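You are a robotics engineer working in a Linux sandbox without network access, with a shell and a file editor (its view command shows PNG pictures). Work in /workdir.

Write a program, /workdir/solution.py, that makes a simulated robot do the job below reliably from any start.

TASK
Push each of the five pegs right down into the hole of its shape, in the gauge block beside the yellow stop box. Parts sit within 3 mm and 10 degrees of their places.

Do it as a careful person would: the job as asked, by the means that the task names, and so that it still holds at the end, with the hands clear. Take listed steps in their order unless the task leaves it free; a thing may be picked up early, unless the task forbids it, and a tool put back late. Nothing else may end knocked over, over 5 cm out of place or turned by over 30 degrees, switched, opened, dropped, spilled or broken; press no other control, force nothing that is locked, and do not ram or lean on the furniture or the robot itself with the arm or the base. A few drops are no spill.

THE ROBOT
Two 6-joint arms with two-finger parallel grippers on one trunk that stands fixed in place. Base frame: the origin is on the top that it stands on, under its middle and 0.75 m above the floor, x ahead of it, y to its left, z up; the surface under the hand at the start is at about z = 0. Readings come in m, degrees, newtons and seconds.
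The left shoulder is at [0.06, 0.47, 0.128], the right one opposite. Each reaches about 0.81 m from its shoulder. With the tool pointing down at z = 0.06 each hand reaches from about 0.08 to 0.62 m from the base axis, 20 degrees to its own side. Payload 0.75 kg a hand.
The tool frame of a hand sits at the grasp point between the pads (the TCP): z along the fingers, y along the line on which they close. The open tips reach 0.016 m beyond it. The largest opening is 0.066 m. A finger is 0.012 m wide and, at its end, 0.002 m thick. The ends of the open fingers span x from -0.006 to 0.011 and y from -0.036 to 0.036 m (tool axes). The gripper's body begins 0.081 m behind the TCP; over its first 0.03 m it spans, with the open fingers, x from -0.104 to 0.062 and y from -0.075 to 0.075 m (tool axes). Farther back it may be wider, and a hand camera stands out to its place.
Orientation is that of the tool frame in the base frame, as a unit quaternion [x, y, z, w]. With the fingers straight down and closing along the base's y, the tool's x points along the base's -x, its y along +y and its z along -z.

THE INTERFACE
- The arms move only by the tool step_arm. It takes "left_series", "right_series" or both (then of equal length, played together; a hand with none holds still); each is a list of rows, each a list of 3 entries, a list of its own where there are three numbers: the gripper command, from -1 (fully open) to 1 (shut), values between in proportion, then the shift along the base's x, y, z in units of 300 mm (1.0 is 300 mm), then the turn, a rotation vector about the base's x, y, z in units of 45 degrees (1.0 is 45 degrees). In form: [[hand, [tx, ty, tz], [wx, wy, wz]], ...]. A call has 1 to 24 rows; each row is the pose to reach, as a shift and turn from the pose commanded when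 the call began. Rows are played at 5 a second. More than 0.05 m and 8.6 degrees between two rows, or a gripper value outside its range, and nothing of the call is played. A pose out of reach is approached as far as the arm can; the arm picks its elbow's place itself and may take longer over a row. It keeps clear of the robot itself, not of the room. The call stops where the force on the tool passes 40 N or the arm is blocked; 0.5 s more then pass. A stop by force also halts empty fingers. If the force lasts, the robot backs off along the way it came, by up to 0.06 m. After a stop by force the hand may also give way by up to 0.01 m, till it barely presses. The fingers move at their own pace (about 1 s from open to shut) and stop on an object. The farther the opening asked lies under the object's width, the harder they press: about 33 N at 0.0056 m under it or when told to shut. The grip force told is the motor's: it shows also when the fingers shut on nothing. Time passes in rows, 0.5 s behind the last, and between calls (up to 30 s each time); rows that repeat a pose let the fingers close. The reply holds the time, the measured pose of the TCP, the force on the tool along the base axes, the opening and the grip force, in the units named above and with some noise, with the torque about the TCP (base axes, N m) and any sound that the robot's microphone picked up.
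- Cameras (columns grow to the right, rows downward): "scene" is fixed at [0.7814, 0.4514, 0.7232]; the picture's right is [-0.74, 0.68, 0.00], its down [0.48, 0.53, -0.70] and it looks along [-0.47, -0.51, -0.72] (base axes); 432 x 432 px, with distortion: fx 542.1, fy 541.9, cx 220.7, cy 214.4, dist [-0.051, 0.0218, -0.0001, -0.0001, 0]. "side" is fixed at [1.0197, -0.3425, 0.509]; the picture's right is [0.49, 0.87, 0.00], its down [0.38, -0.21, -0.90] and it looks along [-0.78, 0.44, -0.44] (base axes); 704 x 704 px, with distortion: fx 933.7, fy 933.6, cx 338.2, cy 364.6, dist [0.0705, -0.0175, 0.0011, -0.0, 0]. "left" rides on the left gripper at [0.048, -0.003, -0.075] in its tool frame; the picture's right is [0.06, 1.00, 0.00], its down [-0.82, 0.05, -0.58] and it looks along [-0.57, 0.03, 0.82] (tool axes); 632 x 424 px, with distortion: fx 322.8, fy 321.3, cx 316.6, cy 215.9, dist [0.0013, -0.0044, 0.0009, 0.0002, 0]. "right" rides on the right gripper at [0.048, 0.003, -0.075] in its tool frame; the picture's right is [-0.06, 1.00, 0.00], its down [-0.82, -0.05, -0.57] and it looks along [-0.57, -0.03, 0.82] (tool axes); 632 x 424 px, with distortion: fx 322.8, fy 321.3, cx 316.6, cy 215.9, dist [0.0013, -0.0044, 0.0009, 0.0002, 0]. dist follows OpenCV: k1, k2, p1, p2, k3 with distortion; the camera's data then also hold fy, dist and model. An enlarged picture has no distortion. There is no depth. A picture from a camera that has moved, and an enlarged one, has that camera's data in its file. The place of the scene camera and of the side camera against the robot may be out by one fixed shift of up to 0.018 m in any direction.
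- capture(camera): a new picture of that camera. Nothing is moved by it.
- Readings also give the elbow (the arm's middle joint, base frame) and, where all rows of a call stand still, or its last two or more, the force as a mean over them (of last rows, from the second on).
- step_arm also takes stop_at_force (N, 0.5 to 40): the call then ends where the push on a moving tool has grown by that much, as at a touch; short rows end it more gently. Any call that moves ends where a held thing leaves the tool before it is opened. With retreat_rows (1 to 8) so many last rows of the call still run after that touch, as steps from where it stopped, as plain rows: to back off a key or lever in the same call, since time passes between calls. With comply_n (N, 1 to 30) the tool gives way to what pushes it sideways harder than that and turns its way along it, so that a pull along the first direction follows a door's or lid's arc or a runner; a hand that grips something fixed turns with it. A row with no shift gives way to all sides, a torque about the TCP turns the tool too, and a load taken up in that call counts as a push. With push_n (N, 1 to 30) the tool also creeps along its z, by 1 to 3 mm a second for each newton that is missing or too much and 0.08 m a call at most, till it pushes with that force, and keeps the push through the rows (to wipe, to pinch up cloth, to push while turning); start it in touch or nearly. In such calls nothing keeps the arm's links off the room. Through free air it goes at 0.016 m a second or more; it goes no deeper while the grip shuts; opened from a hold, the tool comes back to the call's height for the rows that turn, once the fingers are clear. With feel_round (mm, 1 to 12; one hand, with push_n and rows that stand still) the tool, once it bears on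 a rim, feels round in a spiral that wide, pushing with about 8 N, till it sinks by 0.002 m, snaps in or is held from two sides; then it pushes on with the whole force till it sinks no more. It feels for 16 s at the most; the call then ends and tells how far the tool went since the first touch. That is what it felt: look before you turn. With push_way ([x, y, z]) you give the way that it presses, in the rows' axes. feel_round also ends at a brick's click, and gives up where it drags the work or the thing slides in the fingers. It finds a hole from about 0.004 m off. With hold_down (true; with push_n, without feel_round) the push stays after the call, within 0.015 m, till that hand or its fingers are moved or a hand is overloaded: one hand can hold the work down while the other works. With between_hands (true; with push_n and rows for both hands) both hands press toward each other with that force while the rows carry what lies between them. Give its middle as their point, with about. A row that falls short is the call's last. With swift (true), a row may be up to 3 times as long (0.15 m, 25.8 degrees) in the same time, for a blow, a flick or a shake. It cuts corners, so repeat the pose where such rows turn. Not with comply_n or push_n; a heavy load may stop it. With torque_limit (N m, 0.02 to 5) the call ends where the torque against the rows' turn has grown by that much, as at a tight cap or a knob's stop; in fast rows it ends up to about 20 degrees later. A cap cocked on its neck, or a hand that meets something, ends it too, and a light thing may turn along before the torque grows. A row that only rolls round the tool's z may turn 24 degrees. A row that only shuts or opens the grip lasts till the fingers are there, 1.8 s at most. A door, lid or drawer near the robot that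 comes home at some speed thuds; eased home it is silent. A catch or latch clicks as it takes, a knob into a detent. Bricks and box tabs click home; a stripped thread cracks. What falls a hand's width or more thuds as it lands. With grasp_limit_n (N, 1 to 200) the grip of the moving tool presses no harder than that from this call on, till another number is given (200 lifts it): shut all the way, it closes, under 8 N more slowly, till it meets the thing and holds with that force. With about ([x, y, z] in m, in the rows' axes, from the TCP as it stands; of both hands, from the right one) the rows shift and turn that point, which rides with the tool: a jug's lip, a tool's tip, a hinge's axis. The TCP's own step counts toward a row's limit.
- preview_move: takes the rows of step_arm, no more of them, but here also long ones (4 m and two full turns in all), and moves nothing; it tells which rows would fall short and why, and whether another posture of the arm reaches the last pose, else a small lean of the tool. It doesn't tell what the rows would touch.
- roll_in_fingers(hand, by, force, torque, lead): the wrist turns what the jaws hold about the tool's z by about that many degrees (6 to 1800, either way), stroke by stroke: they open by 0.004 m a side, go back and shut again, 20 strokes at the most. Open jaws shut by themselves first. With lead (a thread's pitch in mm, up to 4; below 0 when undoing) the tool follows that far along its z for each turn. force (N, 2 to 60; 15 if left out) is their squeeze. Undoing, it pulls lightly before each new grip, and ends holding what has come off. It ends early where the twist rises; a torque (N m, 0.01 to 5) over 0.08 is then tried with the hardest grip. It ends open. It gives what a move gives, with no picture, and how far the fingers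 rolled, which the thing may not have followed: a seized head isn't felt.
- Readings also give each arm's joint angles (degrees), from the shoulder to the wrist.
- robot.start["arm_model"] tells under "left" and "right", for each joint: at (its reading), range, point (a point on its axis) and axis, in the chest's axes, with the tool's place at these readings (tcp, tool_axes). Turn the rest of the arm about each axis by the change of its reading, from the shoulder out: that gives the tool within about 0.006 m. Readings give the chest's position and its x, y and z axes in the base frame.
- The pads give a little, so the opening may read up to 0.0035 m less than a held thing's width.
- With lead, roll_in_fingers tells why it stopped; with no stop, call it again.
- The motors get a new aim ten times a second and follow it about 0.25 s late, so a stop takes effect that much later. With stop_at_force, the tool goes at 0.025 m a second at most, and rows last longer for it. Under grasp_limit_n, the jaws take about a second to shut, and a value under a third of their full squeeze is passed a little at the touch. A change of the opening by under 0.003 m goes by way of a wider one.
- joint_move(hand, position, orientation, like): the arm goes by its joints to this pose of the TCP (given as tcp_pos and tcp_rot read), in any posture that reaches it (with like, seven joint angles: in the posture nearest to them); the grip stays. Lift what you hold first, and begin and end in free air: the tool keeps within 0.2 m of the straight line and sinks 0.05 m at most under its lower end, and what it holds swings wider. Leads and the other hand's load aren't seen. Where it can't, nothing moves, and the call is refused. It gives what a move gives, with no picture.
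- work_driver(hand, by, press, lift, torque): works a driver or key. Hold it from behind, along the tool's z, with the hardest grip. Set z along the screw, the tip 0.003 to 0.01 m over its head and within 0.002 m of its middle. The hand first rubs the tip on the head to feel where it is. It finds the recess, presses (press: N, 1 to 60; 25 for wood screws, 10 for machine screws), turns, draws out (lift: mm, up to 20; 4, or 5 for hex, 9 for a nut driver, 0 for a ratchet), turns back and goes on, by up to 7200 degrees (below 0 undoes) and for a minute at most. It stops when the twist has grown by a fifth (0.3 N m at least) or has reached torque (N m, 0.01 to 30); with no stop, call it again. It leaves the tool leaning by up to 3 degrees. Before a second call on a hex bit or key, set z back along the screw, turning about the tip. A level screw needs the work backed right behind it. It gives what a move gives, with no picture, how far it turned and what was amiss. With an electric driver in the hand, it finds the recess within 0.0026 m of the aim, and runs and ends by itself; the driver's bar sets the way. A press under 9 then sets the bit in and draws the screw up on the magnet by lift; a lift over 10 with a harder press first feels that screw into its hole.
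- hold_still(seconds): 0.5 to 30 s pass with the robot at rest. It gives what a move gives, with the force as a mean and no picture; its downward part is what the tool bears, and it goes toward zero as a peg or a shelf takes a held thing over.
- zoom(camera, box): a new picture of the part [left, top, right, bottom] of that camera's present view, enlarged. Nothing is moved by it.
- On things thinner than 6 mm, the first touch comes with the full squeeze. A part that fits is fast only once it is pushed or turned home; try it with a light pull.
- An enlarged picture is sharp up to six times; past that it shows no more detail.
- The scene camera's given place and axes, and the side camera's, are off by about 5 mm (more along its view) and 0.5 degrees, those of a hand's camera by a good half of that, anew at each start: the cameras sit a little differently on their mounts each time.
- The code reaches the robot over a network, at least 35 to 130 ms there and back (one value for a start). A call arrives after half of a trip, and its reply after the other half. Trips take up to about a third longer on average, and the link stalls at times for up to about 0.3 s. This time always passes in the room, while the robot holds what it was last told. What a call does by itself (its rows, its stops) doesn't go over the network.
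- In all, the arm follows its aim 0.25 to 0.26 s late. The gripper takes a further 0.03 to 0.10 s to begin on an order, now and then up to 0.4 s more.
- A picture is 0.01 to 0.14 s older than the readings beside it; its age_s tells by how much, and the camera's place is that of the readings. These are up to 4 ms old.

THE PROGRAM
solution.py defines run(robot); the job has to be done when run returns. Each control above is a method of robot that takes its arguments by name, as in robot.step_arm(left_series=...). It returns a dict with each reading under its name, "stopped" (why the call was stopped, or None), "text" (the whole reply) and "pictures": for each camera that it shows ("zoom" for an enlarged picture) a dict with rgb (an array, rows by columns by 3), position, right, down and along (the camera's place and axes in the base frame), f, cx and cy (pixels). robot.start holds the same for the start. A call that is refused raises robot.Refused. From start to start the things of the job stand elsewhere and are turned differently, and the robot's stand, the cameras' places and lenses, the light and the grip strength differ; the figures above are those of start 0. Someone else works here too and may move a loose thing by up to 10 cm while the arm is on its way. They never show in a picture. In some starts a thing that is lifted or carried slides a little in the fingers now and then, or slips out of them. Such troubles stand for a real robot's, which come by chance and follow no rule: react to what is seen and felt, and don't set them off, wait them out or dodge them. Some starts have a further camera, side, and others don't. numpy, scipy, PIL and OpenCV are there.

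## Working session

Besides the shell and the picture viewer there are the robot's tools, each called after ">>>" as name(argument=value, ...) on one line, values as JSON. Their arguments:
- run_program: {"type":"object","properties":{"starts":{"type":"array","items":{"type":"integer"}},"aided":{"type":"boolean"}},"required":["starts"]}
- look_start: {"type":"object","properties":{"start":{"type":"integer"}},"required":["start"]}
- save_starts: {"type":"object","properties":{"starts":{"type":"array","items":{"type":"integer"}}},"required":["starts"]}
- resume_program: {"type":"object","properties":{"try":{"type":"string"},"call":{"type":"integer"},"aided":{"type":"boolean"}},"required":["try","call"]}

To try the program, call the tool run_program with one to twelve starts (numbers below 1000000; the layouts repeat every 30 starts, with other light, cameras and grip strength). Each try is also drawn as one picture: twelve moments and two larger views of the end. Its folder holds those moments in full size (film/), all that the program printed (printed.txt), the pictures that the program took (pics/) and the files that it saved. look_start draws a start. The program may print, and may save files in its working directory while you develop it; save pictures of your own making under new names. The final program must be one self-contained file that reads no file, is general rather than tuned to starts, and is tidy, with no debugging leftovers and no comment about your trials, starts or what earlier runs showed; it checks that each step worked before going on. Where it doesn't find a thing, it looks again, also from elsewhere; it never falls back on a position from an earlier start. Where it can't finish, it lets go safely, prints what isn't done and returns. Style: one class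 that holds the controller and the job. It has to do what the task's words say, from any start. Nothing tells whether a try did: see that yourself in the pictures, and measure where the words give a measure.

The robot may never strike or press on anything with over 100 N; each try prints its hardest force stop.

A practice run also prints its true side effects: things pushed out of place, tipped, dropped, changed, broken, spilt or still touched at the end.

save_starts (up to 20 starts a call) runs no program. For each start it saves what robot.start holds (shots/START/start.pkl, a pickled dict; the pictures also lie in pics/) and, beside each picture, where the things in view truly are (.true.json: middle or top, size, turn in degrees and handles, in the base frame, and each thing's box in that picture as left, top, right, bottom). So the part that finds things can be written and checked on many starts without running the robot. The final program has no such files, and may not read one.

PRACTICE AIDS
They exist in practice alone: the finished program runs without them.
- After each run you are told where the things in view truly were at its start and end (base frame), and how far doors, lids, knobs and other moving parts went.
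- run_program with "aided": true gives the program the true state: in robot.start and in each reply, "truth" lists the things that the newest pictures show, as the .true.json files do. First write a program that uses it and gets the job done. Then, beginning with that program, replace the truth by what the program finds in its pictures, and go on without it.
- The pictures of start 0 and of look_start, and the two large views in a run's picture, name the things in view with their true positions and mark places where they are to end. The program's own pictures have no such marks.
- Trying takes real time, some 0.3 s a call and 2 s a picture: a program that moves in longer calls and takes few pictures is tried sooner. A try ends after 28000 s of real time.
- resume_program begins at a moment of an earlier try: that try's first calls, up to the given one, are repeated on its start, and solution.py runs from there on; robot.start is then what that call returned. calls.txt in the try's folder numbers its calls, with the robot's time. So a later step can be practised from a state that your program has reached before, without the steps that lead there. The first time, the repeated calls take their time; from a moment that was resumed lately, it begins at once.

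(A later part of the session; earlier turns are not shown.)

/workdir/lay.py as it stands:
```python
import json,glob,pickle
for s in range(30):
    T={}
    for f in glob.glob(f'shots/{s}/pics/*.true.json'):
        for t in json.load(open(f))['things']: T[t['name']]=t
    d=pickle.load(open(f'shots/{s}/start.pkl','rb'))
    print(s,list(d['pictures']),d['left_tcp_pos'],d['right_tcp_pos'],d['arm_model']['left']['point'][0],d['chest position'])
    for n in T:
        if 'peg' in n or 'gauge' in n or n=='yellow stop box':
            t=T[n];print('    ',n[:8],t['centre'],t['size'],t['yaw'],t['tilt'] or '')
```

View /workdir/v/sc0.png

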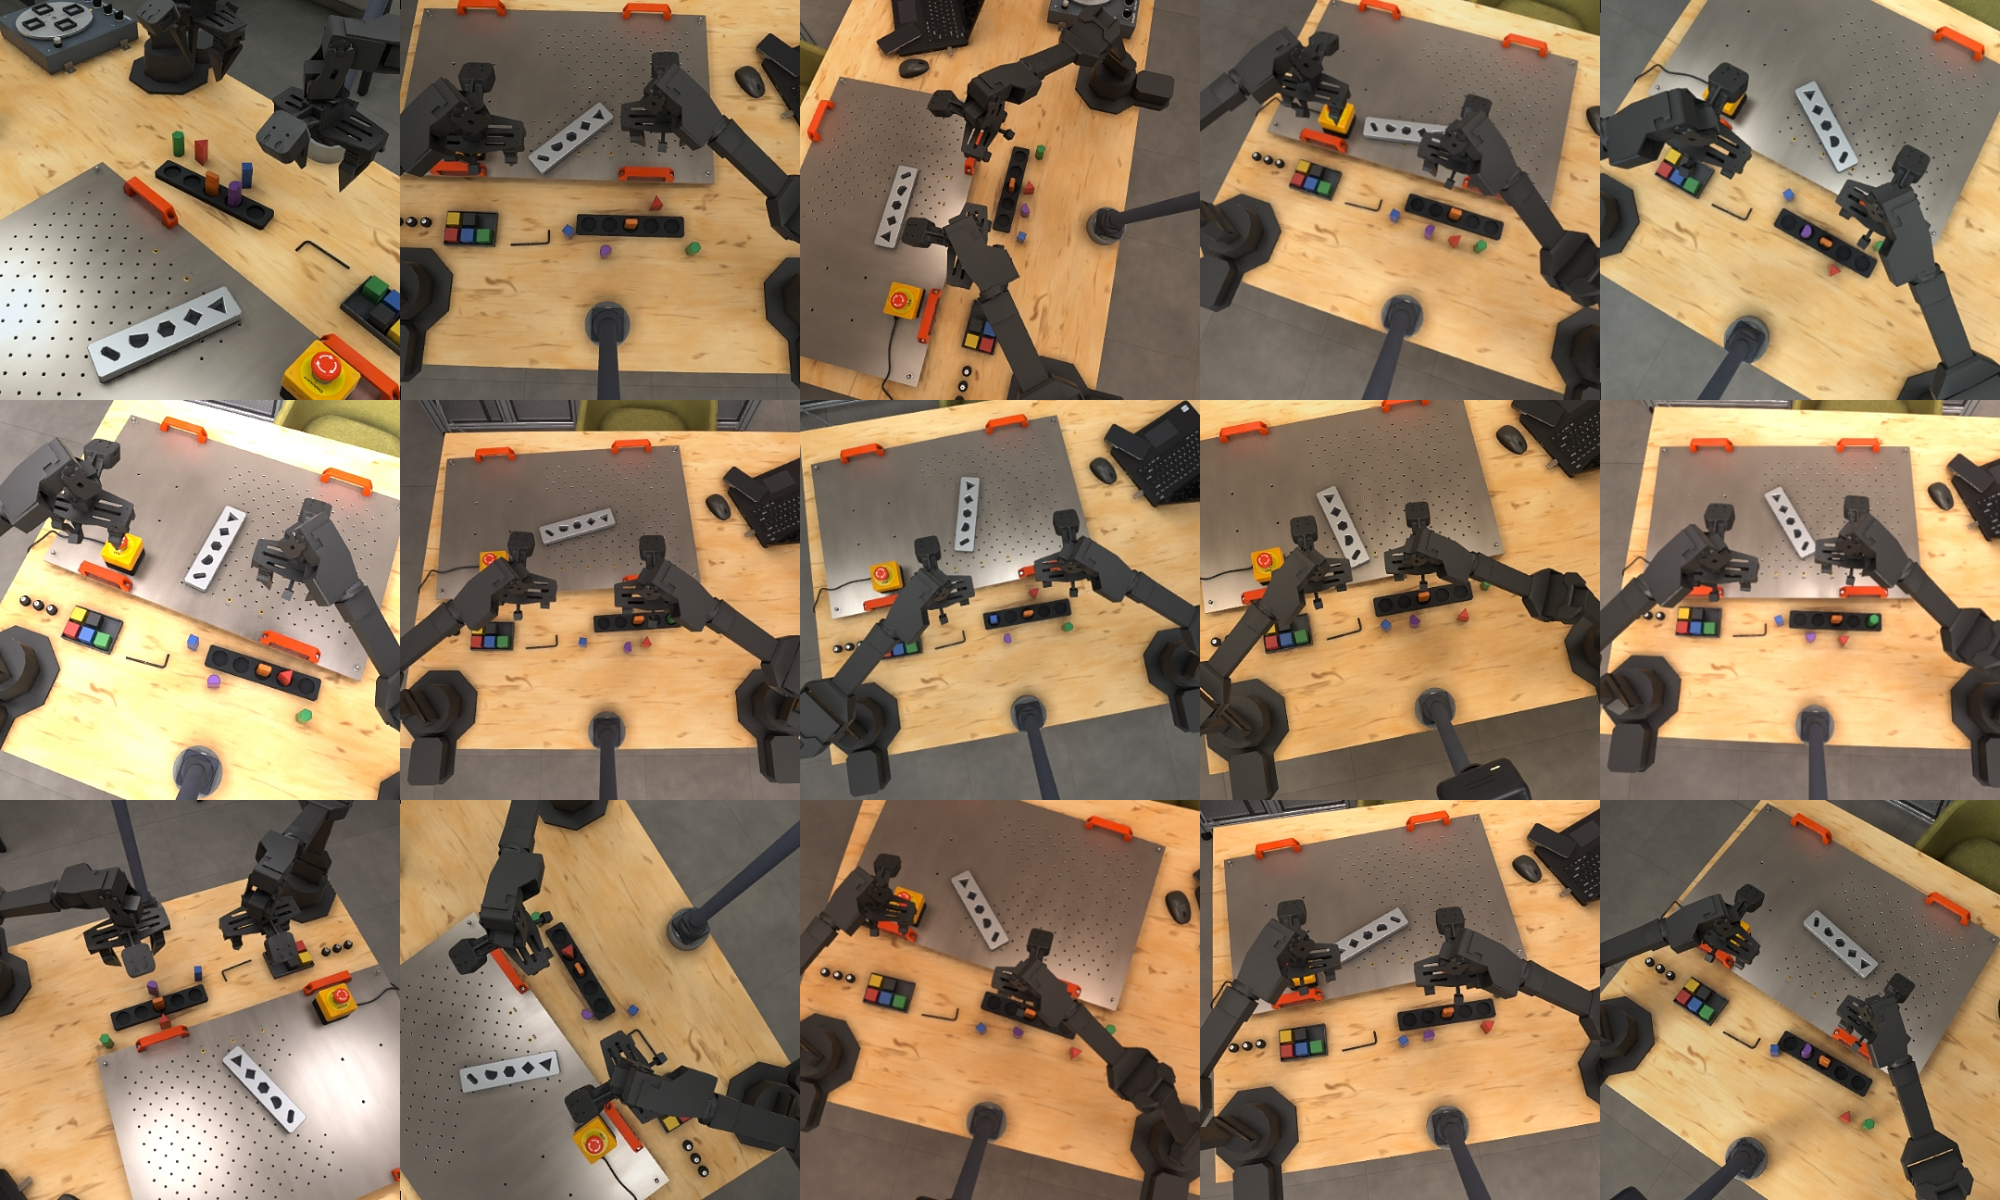

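View /workdir/v/sc1.png

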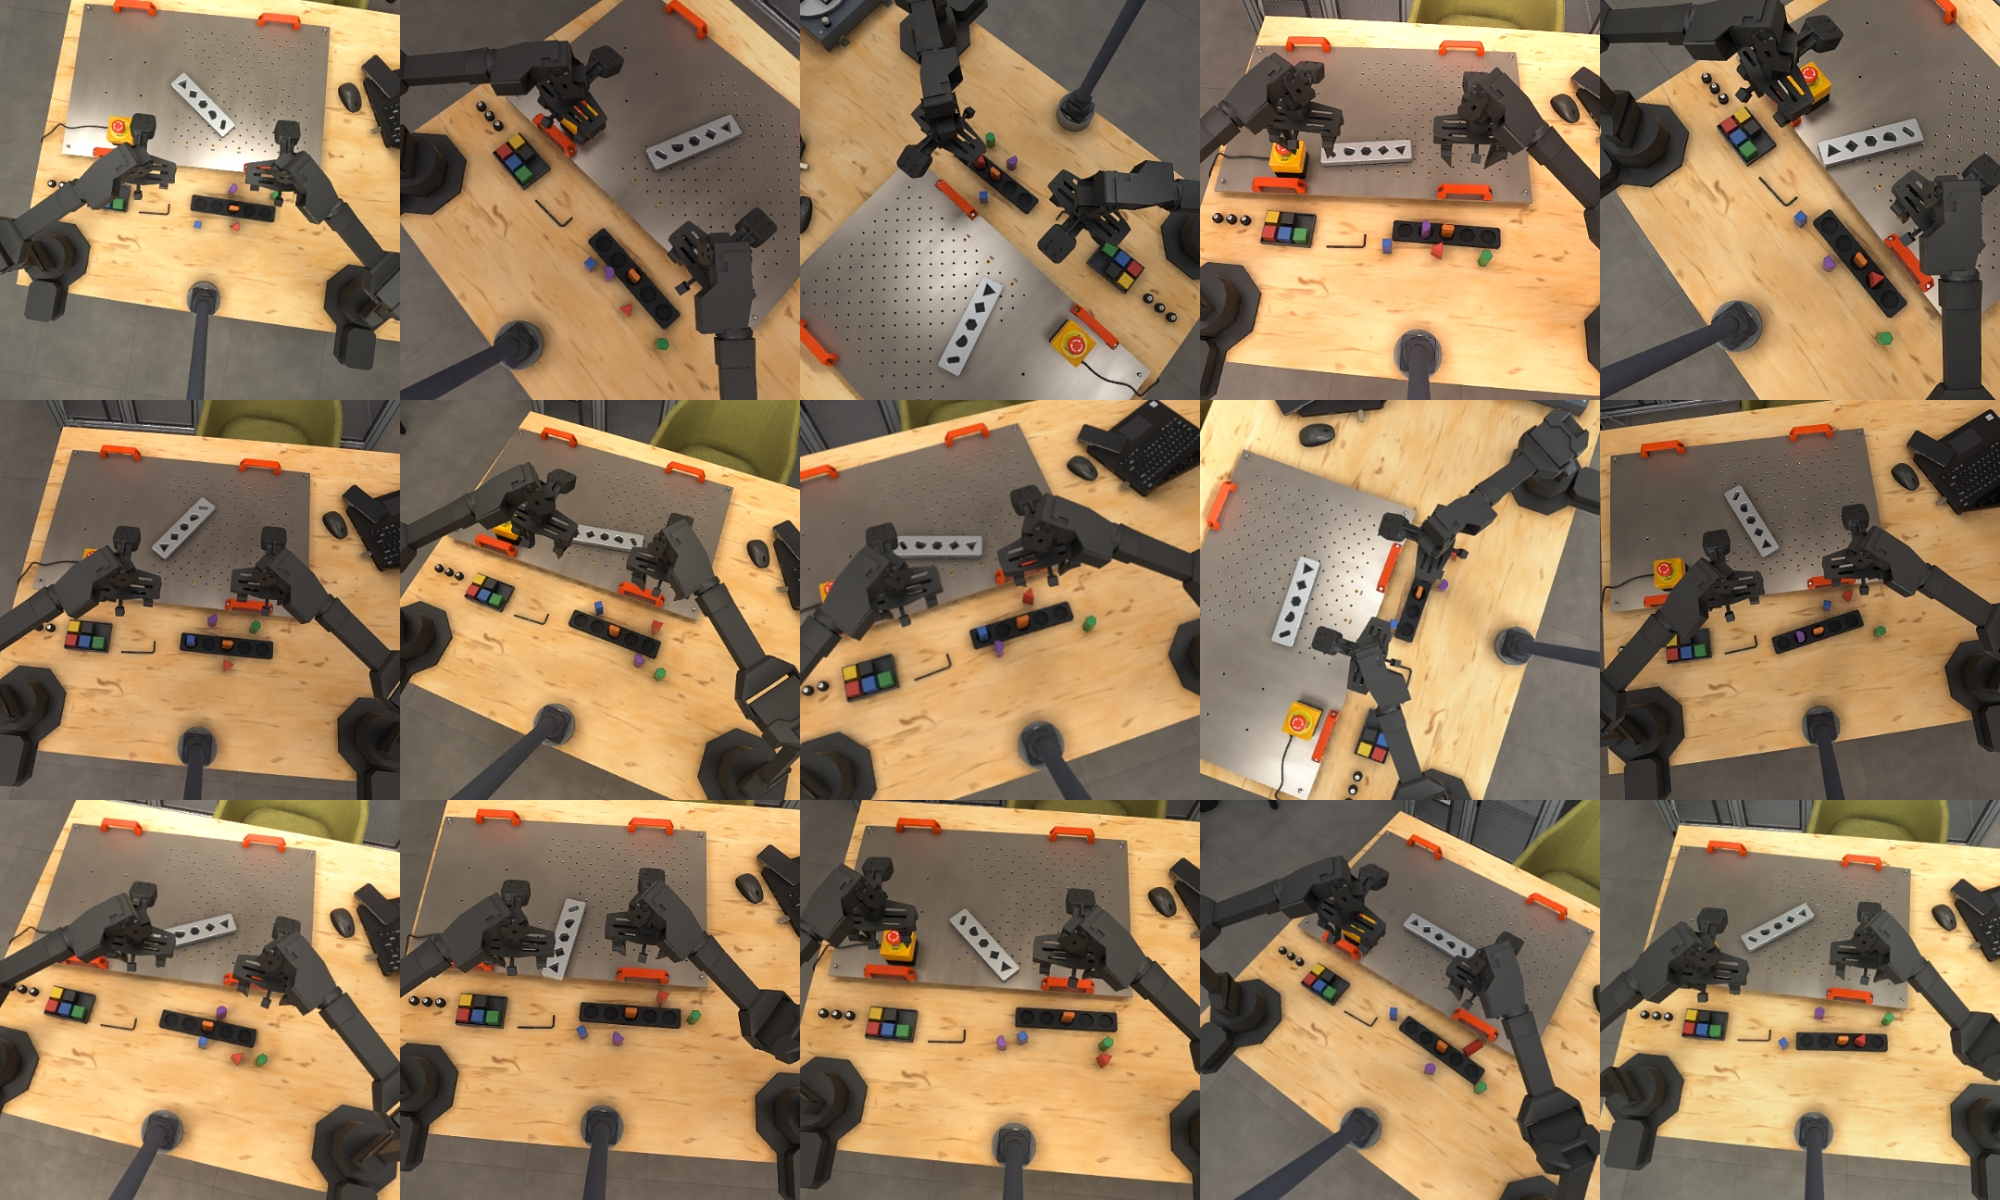

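```bash
cd /workdir; python3 lay.py | tail -n +109 | awk '{printf "%s", $0; if (/^[0-9]/) printf "\n"; else printf "\n"}' | grep -v "yellow s" | sed 's/\[0.0[0-9]*, 0.0[0-9]*, 0.055\]//; s/\[0.23, 0.056, 0.024\]//; s/\[0.26, 0.05, 0.014\]//' | tr -s ' ' | tr '\n' '|' | sed 's/|\([0-9]\)/\n\1/g' | cut -c1-520
cat > rect.py <<'E'
import json,glob,pickle,cv2,numpy as np
def proj(p,P):
    R=np.array([p['right'],p['down'],p['along']]);q=(P-np.array(p['position']))@R.T
    x=q[...,0]/q[...,2];y=q[...,1]/q[...,2]
    if 'dist' in p:
        k1,k2,p1,p2,k3=p['dist'];r=x*x+y*y;g=1+k1*r+k2*r*r+k3*r**3
        x,y=x*g+2*p1*x*y+p2*(r+2*x*x),y*g+p1*(r+2*y*y)+2*p2*x*y
    return np.stack([x*p['f']+p['cx'],y*p.get('fy',p['f'])+p['cy']],-1)
def truth(s):
    T={}
    for f in glob.glob(f'shots/{s}/pics/*.true.json'):
        for t in json.load(open(f))['things']: T[t['name']]=t
    return T
if __name__=='__main__':
  out=[]
  for s in range(30):
    T=truth(s);d=pickle.load(open(f'shots/{s}/start.pkl','rb'))
    b=T['gauge block'];a=np.radians(b['yaw'])
    u,v=np.meshgrid(np.arange(-130,130,.5)/1e3,np.arange(45,-45,-.5)/1e3)
    P=np.stack([b['centre'][0]+u*np.cos(a)-v*np.sin(a),b['centre'][1]+u*np.sin(a)+v*np.cos(a),u*0+.056],-1)
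    p=d['pictures'].get('side',d['pictures']['scene'])
    m=proj(p,P).astype(np.float32)
    im=cv2.remap(p['rgb'],m[...,0],m[...,1],cv2.INTER_CUBIC)[...,::-1].copy()
    cv2.putText(im,str(s),(2,20),0,.7,(0,255,255),2)
    out.append(im)
  cv2.imwrite('v/blocks.png',np.vstack([np.hstack(out[r*3:r*3+3]) for r in range(10)]))
E
python3 rect.py
```

```text
12 ['scene', 'right', 'left', 'side'] [0.3669, 0.3082, 0.2521] [0.2888, -0.0283, 0.2501] [0.06, 0.47, -0.048] [0.0, -0.0001, 0.1281]| gauge bl [0.531, 0.153, 0.044] -137.0 | triangul [0.222, -0.18, 0.028] 111.0 | square p [0.224, 0.071, 0.028] 147.0 | hexagona [0.298, -0.25, 0.028] 59.0 | half-rou [0.235, -0.022, 0.028] 162.0 | flat peg [0.292, -0.042, 0.032] -95.0 | peg rack [0.292, -0.042, 0.007] -95.0 
13 ['scene', 'right', 'left', 'side'] [0.3386, 0.2464, 0.2528] [0.2874, -0.0394, 0.2498] [0.06, 0.47, -0.048] [0.0, -0.0002, 0.1281]| gauge bl [0.519, 0.128, 0.044] -66.0 | triangul [0.224, -0.146, 0.028] -5.0 | square p [0.223, 0.075, 0.028] -63.0 | hexagona [0.317, -0.2, 0.028] 144.0 | half-rou [0.228, 0.009, 0.028] 5.0 | flat peg [0.28, -0.05, 0.032] -90.0 | peg rack [0.28, -0.05, 0.007] -90.0 
14 ['scene', 'right', 'left', 'side'] [0.3346, 0.252, 0.2844] [0.344, -0.0867, 0.2507] [0.06, 0.47, -0.048] [0.0, -0.0001, 0.1281]| gauge bl [0.592, 0.106, 0.044] 79.0 | triangul [0.21, -0.151, 0.028] 62.0 | square p [0.255, 0.091, 0.028] 30.0 | hexagona [0.227, -0.202, 0.028] 53.0 | half-rou [0.298, 0.02, 0.032] -87.0 | flat peg [0.301, -0.03, 0.032] -87.0 | peg rack [0.301, -0.03, 0.007] -87.0 
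15 ['scene', 'right', 'left', 'side'] [0.3065, 0.1784, 0.2522] [0.3355, -0.1142, 0.251] [0.06, 0.47, -0.048] [0.0001, 0.0001, 0.128]| gauge bl [0.577, 0.086, 0.044] -128.0 | triangul [0.221, -0.066, 0.028] 34.0 | square p [0.215, 0.05, 0.028] 84.0 | hexagona [0.336, -0.17, 0.028] 99.0 | half-rou [0.336, -0.041, 0.028] -114.0 | flat peg [0.28, -0.05, 0.032] -90.0 | peg rack [0.28, -0.05, 0.007] -90.0 
16 ['scene', 'right', 'left', 'side'] [0.3516, 0.2273, 0.2523] [0.3285, -0.1316, 0.2518] [0.06, 0.47, -0.048] [0.0, 0.0, 0.1281]| gauge bl [0.596, 0.091, 0.044] 164.0 | triangul [0.219, -0.098, 0.028] 67.0 | square p [0.224, 0.031, 0.028] 93.0 | hexagona [0.229, -0.195, 0.028] -18.0 | half-rou [0.244, -0.012, 0.028] -34.0 | flat peg [0.28, -0.05, 0.032] -90.0 | peg rack [0.28, -0.05, 0.007] -90.0 
17 ['scene', 'right', 'left', 'side'] [0.3048, 0.1812, 0.2941] [0.3383, -0.1061, 0.2509] [0.06, 0.47, -0.048] [-0.0002, 0.0, 0.128]| gauge bl [0.602, 0.149, 0.044] 13.0 | triangul [0.28, -0.096, 0.032] -90.0 | square p [0.346, -0.033, 0.028] -139.0 | hexagona [0.216, -0.122, 0.028] -158.0 | half-rou [0.228, -0.034, 0.028] 70.0 | flat peg [0.28, -0.05, 0.032] -90.0 | peg rack [0.28, -0.05, 0.007] -90.0 
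18 ['scene', 'right', 'left', 'side'] [0.3456, 0.2362, 0.2529] [0.348, -0.0682, 0.2497] [0.06, 0.47, -0.048] [0.0, 0.0001, 0.1281]| gauge bl [0.47, 0.165, 0.044] 98.0 | triangul [0.227, -0.034, 0.028] 35.0 | square p [0.232, 0.088, 0.028] 5.0 | hexagona [0.221, -0.14, 0.028] -62.0 | half-rou [0.28, 0.0, 0.032] -90.0 | flat peg [0.28, -0.05, 0.032] -90.0 | peg rack [0.28, -0.05, 0.007] -90.0 
19 ['scene', 'right', 'left', 'side'] [0.2796, 0.2175, 0.3046] [0.3434, -0.0869, 0.2505] [0.06, 0.47, -0.048] [-0.0001, -0.0001, 0.128]| gauge bl [0.463, 0.136, 0.044] -23.0 | triangul [0.28, -0.096, 0.032] -90.0 | square p [0.237, 0.096, 0.028] 97.0 | hexagona [0.218, -0.2, 0.028] -125.0 | half-rou [0.222, -0.016, 0.028] 175.0 | flat peg [0.28, -0.05, 0.032] -90.0 | peg rack [0.28, -0.05, 0.007] -90.0 
20 ['scene', 'right', 'left', 'side'] [0.3069, 0.1774, 0.2522] [0.3342, -0.1171, 0.2513] [0.06, 0.47, -0.048] [-0.0001, -0.0, 0.128]| gauge bl [0.608, 0.097, 0.044] -35.0 | triangul [0.207, -0.059, 0.028] -22.0 | square p [0.271, 0.044, 0.032] -91.0 | hexagona [0.325, -0.13, 0.028] 105.0 | half-rou [0.332, -0.012, 0.028] -148.0 | flat peg [0.27, -0.056, 0.032] -91.0 | peg rack [0.27, -0.056, 0.007] -91.0 
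21 ['scene', 'right', 'left', 'side'] [0.3282, 0.1337, 0.2808] [0.3323, -0.1234, 0.2519] [0.06, 0.47, -0.048] [-0.0, 0.0001, 0.128]| gauge bl [0.537, 0.08, 0.044] -80.0 | triangul [0.336, -0.149, 0.028] -120.0 | square p [0.327, 0.015, 0.028] -141.0 | hexagona [0.214, -0.202, 0.028] -144.0 | half-rou [0.226, -0.138, 0.028] 153.0 | flat peg [0.28, -0.05, 0.032] -90.0 | peg rack [0.28, -0.05, 0.007] -90.0 
22 ['scene', 'right', 'left', 'side'] [0.3032, 0.1833, 0.2522] [0.2794, -0.0774, 0.2758] [0.06, 0.47, -0.048] [-0.0001, 0.0002, 0.128]| gauge bl [0.535, 0.098, 0.044] 73.0 | triangul [0.338, -0.083, 0.028] -94.0 | square p [0.28, 0.05, 0.032] -90.0 | hexagona [0.227, -0.204, 0.028] -174.0 | half-rou [0.233, 0.022, 0.028] -95.0 | flat peg [0.28, -0.05, 0.032] -90.0 | peg rack [0.28, -0.05, 0.007] -90.0 
23 ['scene', 'right', 'left', 'side'] [0.326, 0.1401, 0.252] [0.2699, -0.107, 0.2915] [0.06, 0.47, -0.048] [-0.0, -0.0, 0.128]| gauge bl [0.571, 0.076, 0.044] 91.0 | triangul [0.222, -0.182, 0.028] 56.0 | square p [0.316, 0.049, 0.028] 90.0 | hexagona [0.321, -0.193, 0.028] 63.0 | half-rou [0.225, -0.088, 0.028] 171.0 | flat peg [0.28, -0.05, 0.032] -90.0 | peg rack [0.28, -0.05, 0.007] -90.0 
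24 ['scene', 'right', 'left', 'side'] [0.3201, 0.1528, 0.2519] [0.3342, -0.1173, 0.2514] [0.06, 0.47, -0.048] [0.0, -0.0001, 0.1281]| gauge bl [0.591, 0.113, 0.044] 23.0 | triangul [0.332, -0.13, 0.028] 8.0 | square p [0.316, -0.065, 0.028] -108.0 | hexagona [0.223, -0.198, 0.028] 150.0 | half-rou [0.241, 0.019, 0.032] -80.0 | flat peg [0.25, -0.03, 0.032] -80.0 | peg rack [0.25, -0.03, 0.007] -80.0 
25 ['scene', 'right', 'left', 'side'] [0.3362, 0.1122, 0.2507] [0.315, -0.1621, 0.2524] [0.06, 0.47, -0.048] [-0.0, -0.0001, 0.1279]| gauge bl [0.535, 0.044, 0.044] 118.0 | triangul [0.215, -0.138, 0.028] -99.0 | square p [0.235, -0.048, 0.028] -96.0 | hexagona [0.223, -0.203, 0.028] -141.0 | half-rou [0.326, -0.075, 0.028] 39.0 | flat peg [0.28, -0.05, 0.032] -90.0 | peg rack [0.28, -0.05, 0.007] -90.0 
26 ['scene', 'right', 'left', 'side'] [0.3026, 0.185, 0.2524] [0.3492, -0.06, 0.2503] [0.06, 0.47, -0.048] [-0.0001, 0.0001, 0.128]| gauge bl [0.465, 0.136, 0.044] -10.0 | triangul [0.328, -0.125, 0.028] -131.0 | square p [0.221, 0.067, 0.028] -54.0 | hexagona [0.281, -0.209, 0.028] -172.0 | half-rou [0.209, -0.02, 0.028] 140.0 | flat peg [0.28, -0.05, 0.032] -90.0 | peg rack [0.28, -0.05, 0.007] -90.0 
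27 ['scene', 'right', 'left', 'side'] [0.3794, 0.2916, 0.2522] [0.3442, -0.0846, 0.2507] [0.06, 0.47, -0.048] [0.0, 0.0, 0.1281]| gauge bl [0.488, 0.119, 0.044] 45.0 | triangul [0.209, -0.202, 0.028] -2.0 | square p [0.25, -0.001, 0.028] 32.0 | hexagona [0.253, -0.206, 0.028] -85.0 | half-rou [0.232, 0.05, 0.028] 117.0 | flat peg [0.313, -0.109, 0.032] -88.0 | peg rack [0.313, -0.109, 0.007] -88.0 
28 ['scene', 'right', 'left', 'side'] [0.2922, 0.201, 0.3134] [0.3466, -0.0738, 0.2508] [0.06, 0.47, -0.048] [-0.0002, -0.0, 0.1278]| gauge bl [0.565, 0.131, 0.044] -91.0 | triangul [0.342, -0.128, 0.006] 67.0 90| square p [0.293, 0.107, 0.028] 117.0 | hexagona [0.252, -0.195, 0.028] -180.0 | half-rou [0.221, -0.06, 0.028] 28.0 | flat peg [0.289, -0.054, 0.032] -93.0 | peg rack [0.288, -0.054, 0.007] -93.0 
29 ['scene', 'right', 'left', 'side'] [0.2721, 0.2281, 0.3072] [0.3484, -0.0668, 0.2499] [0.06, 0.47, -0.048] [-0.0, -0.0, 0.1277]| gauge bl [0.578, 0.156, 0.044] 126.0 | triangul [0.25, -0.107, 0.032] -86.0 | square p [0.223, 0.102, 0.028] -141.0 | hexagona [0.318, -0.186, 0.028] 12.0 | half-rou [0.32, 0.009, 0.028] 0.0 | flat peg [0.247, -0.061, 0.032] -86.0 | peg rack [0.247, -0.061, 0.007] -86.0 |
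```

View /workdir/v/blocks.png

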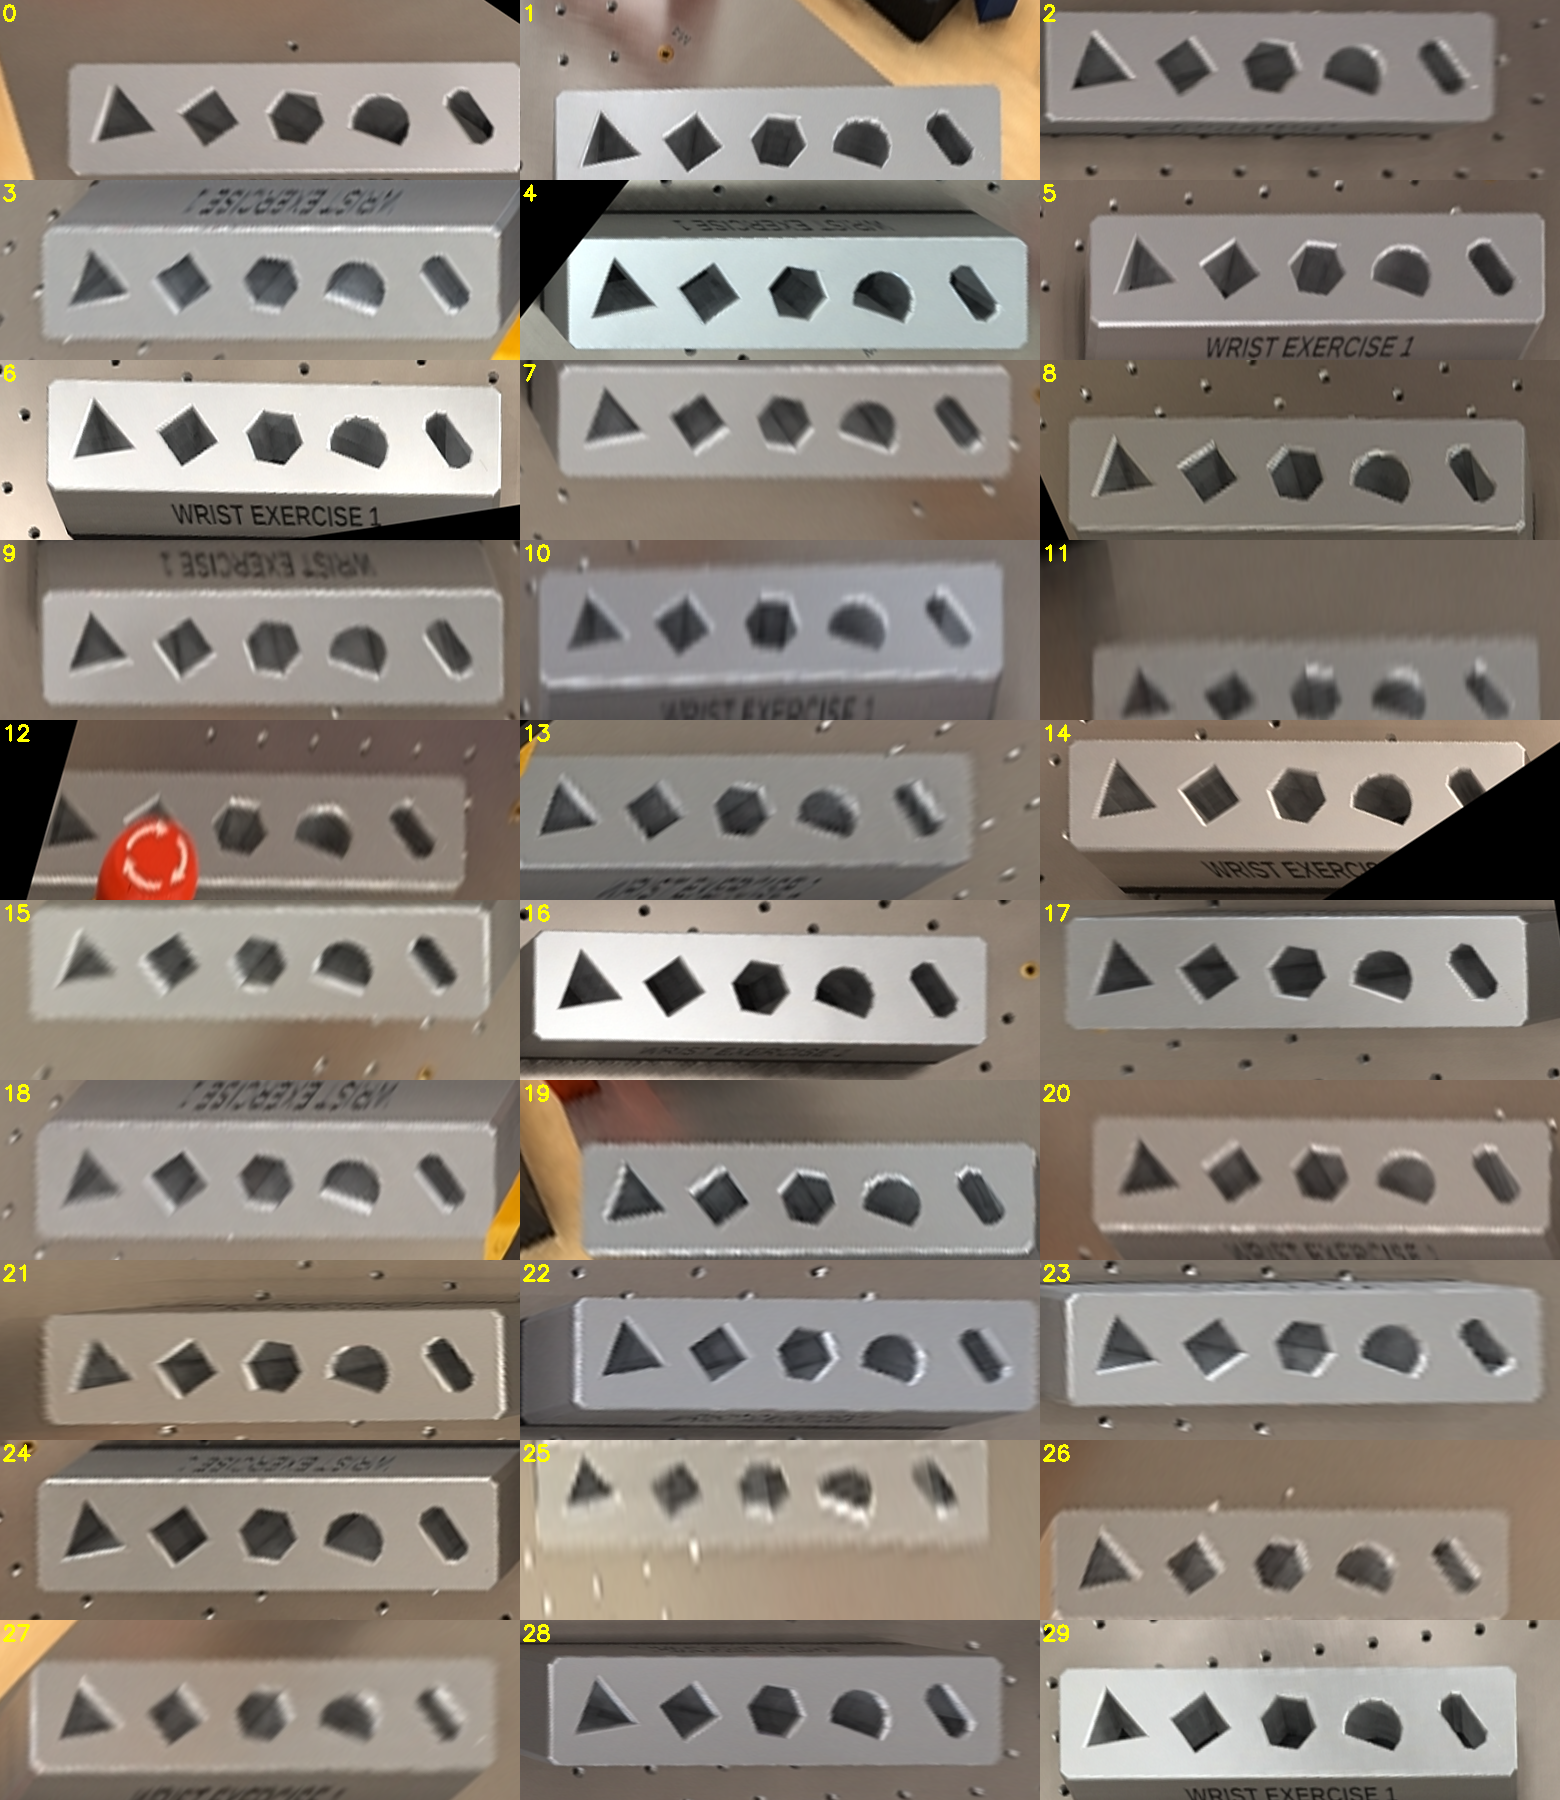

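```bash
cd /workdir; cat > base.py <<'E'
import numpy as np, cv2, pickle, time, os
from scipy.spatial.transform import Rotation as Rot
np.set_printoptions(precision=4,suppress=True,linewidth=200)
def toolR(az,tilt,flip=False):
    R=Rot.from_euler('z',az,degrees=True)*Rot.from_euler('y',-tilt,degrees=True)*Rot.from_quat([0,1,0,0])
    if flip: R=R*Rot.from_euler('z',180,degrees=True)
    return R
class B:
    def __init__(s,robot):
        s.r=robot;s.last=robot.start;s.log=[]
        s.cmd={h:(np.array(s.last[h+'_tcp_pos']),Rot.from_quat(s.last[h+'_tcp_rot'])) for h in('left','right')}
        s.grip={'left':-1,'right':-1}
    def note(s,tag,r):
        s.last=r;s.log.append((tag,r));return r
    def pose(s,h): return np.array(s.last[h+'_tcp_pos']),Rot.from_quat(s.last[h+'_tcp_rot'])
    def move(s,h,p,R=None,grip=None,step=.03,hold=0,tag='',**kw):
        p0,R0=s.cmd[h];R=R0 if R is None else R;p=np.array(p,float)
        if grip is not None:s.grip[h]=grip
        d=p-p0;w=(R*R0.inv()).as_rotvec(degrees=True)
        n=int(max(1,np.ceil(np.linalg.norm(d)/step),np.ceil(np.linalg.norm(w)/7)))
        k=0
        while k<n:
            m=min(n-k,24-hold)
            rows=[[s.grip[h],list(d*(i+1)/n/.3),list(w*(i+1)/n/45)] for i in range(m)]
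            k+=m
            if k==n: rows+=[rows[-1]]*hold
            r=s.note('move '+tag,s.r.step_arm(**{h+'_series':rows},**kw))
            if r['stopped']: print('STOP',r['stopped'])
        s.cmd[h]=(p,R)
        q,Q=s.pose(h)
        print(tag,h,'t',r['clock'],'err mm',(q-p)*1e3,'deg',(Q*R.inv()).as_rotvec(degrees=True).round(2),'F',r[h+'_force'],r[h+'_joint angles'],r[h+'_width'])
        return r
    def cap(s,c,tag=''): return s.note('cap '+tag,s.r.capture(camera=c))
    def zoom(s,c,box,tag=''): return s.note('zoom '+c+' '+str(box)+tag,s.r.zoom(camera=c,box=box))
    def save(s): pickle.dump(s.log,open('log.pkl','wb'))
E
cat base.py - > solution.py <<'E'
def run(robot):
    b=B(robot);print(os.getcwd(),os.listdir('.'))
    T={t['name']:t for t in robot.start['truth']} if isinstance(robot.start['truth'],list) else robot.start['truth']
    print(robot.start['truth'])
    t=time.time()
    r=b.move('left',[.41,.14,.17],toolR(0,0),tag='over');print(time.time()-t)
    print(r['text'],list(r['pictures']),list(r))
    t=time.time();r=b.cap('left');print(time.time()-t,r['text'])
    t=time.time();r=b.zoom('left',[200,100,420,320]);print(time.time()-t,r['text'],{k:v for k,v in r['pictures']['zoom'].items() if k!='rgb'},r['pictures']['zoom']['rgb'].shape)
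    r=b.zoom('left',[100,100,520,220]);print({k:v for k,v in r['pictures']['zoom'].items() if k!='rgb'},r['pictures']['zoom']['rgb'].shape)
    print(robot.preview_move(left_series=[[-1,[.9,-.2,-.2],[0,0,0]]])['text'])
    for i in range(6):
        b.move('left',[.41+.001*(i+1),.14,.17],tag='small x')
    for i in range(6):
        b.move('left',[.416-.001*(i+1),.14,.17],tag='small -x')
    for i in range(6):
        b.move('left',[.41,.14+.001*(i+1),.17],tag='small y')
    for i in range(6):
        b.move('left',[.41,.146,.17+.001*(i+1)],tag='small z')
    b.move('left',[.42,.14,.17],toolR(0,-35),tag='topview')
    b.cap('left')
    b.cap('side');b.cap('scene')
    b.move('right',[.2,-.06,.14],toolR(0,-20),tag='pegs')
    b.cap('right')
    b.save()
E
```

```text
(no output)
```

>>> run_program(starts=[3], aided=true)

```text
start 3: the program ran to its end; ended at 24 s after 35 calls; force stops 0; side effects: none; picture: runs/003_start3/film.png
truly, at the start (base frame, m): gauge block middle [0.457, 0.139, 0.044], turned 101.0 degrees; triangular peg middle [0.214, -0.065, 0.028], turned -98.0 degrees; square peg middle [0.228, 0.095, 0.028], turned 171.0 degrees; hexagonal peg middle [0.219, -0.133, 0.028], turned 109.0 degrees; half-round peg middle [0.216, 0.001, 0.028], turned 77.0 degrees; flat peg middle [0.28, -0.05, 0.032], turned -90.0 degrees; yellow box stop release knob middle [0.427, 0.323, 0.124], turned to -0.0 degrees (shut 0.0, open 40.0); yellow box stop button middle [0.427, 0.323, 0.112], slid to -0.0 (shut 0.0, open 0.005); yellow stop box middle [0.427, 0.331, 0.073], turned -89.0 degrees; black practice cube middle [0.281, 0.335, 0.018], turned -89.0 degrees; peg rack middle [0.28, -0.05, 0.007], turned -90.0 degrees; green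 practice cube middle [0.243, 0.297, 0.018], turned -88.0 degrees; yellow practice cube middle [0.281, 0.373, 0.018], turned -91.0 degrees; blue practice cube middle [0.243, 0.335, 0.018], turned -90.0 degrees; cube tray middle [0.262, 0.335, 0.008], turned -90.0 degrees; red practice cube middle [0.243, 0.373, 0.018], turned -92.0 degrees
truly, at the end (base frame, m): gauge block middle [0.457, 0.139, 0.044], turned 101.0 degrees; triangular peg middle [0.214, -0.065, 0.028], turned -98.0 degrees; square peg middle [0.228, 0.095, 0.028], turned 171.0 degrees; hexagonal peg middle [0.219, -0.133, 0.028], turned 109.0 degrees; half-round peg middle [0.216, 0.001, 0.028], turned 77.0 degrees; flat peg middle [0.28, -0.05, 0.032], turned -90.0 degrees; peg rack middle [0.28, -0.05, 0.007], turned -90.0 degrees; yellow box stop release knob middle [0.427, 0.323, 0.124], turned to -0.0 degrees (shut 0.0, open 40.0); yellow stop box middle [0.427, 0.331, 0.073], turned -89.0 degrees; fixture plate middle [0.602, 0.119, 0.036], turned -89.0 degrees; hex key middle [0.245, 0.19, 0.003], turned -86.0 degrees; green practice cube middle [0.243, 0.297, 0.018], turned -88.0 degrees; black practice cube middle [0.281, 0.335, 0.018], turned -89.0 degrees; cube tray middle [0.262, 0.335, 0.008], turned -90.0 degrees; blue practice cube middle [0.243, 0.335, 0.018], turned -90.0 degrees; yellow practice cube middle [0.281, 0.373, 0.018], turned -91.0 degrees
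truly, parts that move: yellow box stop release knob turns from 0 (shut) to 40 (open) degrees: -0 at the start, -0 to -0 on the way, -0 at the end; yellow box stop button slides from 0 (shut) to 5 (open) mm: -0 at the start, -0 to -0 on the way, -0 at the end
, 25.4, 0.0, 65.7, -0.2, 88.9, 43.0] 0.0661
small -x left t 9.3 err mm [ 0.3  1.  -1.6] deg [ 0.11 -0.23  0.  ] F [-1.3, 2.6, -0.1] [43.0, 25.4, 0.0, 65.7, -0.2, 88.9, 43.0] 0.0661
small -x left t 10.1 err mm [ 1.2  1.  -1.7] deg [ 0.11 -0.23  0.  ] F [4.2, -3.8, 3.1] [43.1, 25.4, 0.0, 65.7, -0.2, 88.9, 43.0] 0.0661
small -x left t 10.8 err mm [ 1.   1.1 -2.4] deg [ 0.23 -0.11 -0.11] F [5.9, -4.5, 3.6] [43.1, 25.4, 0.0, 65.9, -0.2, 88.9, 43.0] 0.0661
small -x left t 11.6 err mm [ 1.1  1.  -3.7] deg [ 0.34  0.11 -0.11] F [5.7, -5.2, 4.4] [43.2, 25.4, 0.0, 66.1, -0.2, 88.9, 43.1] 0.0661
small y left t 12.3 err mm [ 0.3  0.8 -6.2] deg [ 0.57  0.34 -0.11] F [7.4, -7.2, 3.9] [43.2, 25.4, 0.0, 66.6, -0.2, 88.7, 43.1] 0.0661
small y left t 13.1 err mm [ 0.1 -0.1 -6.5] deg [ 0.57  0.34 -0.11] F [7.3, -7.3, 3.1] [43.2, 25.3, 0.0, 66.6, -0.2, 88.7, 43.1] 0.0661
small y left t 13.8 err mm [-0.6 -0.6 -7.8] deg [ 0.69  0.57 -0.11] F [8.6, -7.4, 4.0] [43.2, 25.3, 0.0, 66.9, -0.2, 88.6, 43.1] 0.0661
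small y left t 14.6 err mm [-0.6 -1.3 -8.7] deg [0.8  0.46 0.  ] F [8.6, -9.2, 4.1] [43.2, 25.3, 0.0, 67.1, -0.2, 88.5, 43.1] 0.0661
small y left t 15.3 err mm [ -0.8  -0.9 -10.4] deg [0.92 0.69 0.  ] F [8.9, -9.6, 3.7] [43.1, 25.3, 0.0, 67.5, -0.2, 88.4, 43.1] 0.0661
small y left t 16.1 err mm [ -0.7  -1.6 -10.4] deg [0.92 0.69 0.  ] F [9.6, -9.9, 3.2] [43.1, 25.3, 0.0, 67.5, -0.2, 88.4, 43.0] 0.0661
small z left t 16.9 err mm [ -0.6  -1.2 -11.4] deg [1.03 0.69 0.  ] F [9.6, -9.4, 3.1] [43.0, 25.3, 0.0, 67.6, -0.2, 88.4, 43.0] 0.0661
small z left t 17.6 err mm [ -0.4  -0.9 -12.4] deg [1.03 0.69 0.  ] F [7.7, -6.9, 1.2] [43.0, 25.2, 0.0, 67.6, -0.2, 88.4, 43.0] 0.0661
small z left t 18.4 err mm [ -0.5  -0.8 -13.3] deg [1.03 0.69 0.  ] F [4.9, -5.6, -1.7] [43.0, 25.2, 0.0, 67.6, -0.2, 88.4, 43.0] 0.0661
small z left t 19.1 err mm [ -0.7   0.  -14.2] deg [1.15 0.92 0.  ] F [-0.2, -0.9, -3.2] [42.9, 25.2, 0.0, 67.6, -0.2, 88.6, 42.9] 0.0661
small z left t 19.9 err mm [ -0.7   0.1 -14.9] deg [1.15 0.92 0.  ] F [-0.8, 0.1, -3.5] [42.9, 25.2, 0.0, 67.6, -0.2, 88.7, 42.9] 0.0661
small z left t 20.6 err mm [ -1.3   0.6 -15.4] deg [1.15 1.03 0.  ] F [-2.2, 2.5, -6.5] [42.9, 25.2, 0.0, 67.5, -0.2, 88.9, 42.9] 0.0661
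topview left t 22.2 err mm [-3.3  1.4 -0.6] deg [ 0.18 -6.04  0.18] F [-17.0, 11.7, -5.2] [36.0, 50.0, 0.0, 26.7, 20.4, 125.7, 44.8] 0.0661
pegs right t 23.9 err mm [ 1.2 -1.  -6.2] deg [-1.19  0.04 -0.14] F [7.8, 13.0, 0.5] [63.0, 22.3, 0.0, 79.6, 17.3, 88.5, 61.4] 0.0661
```

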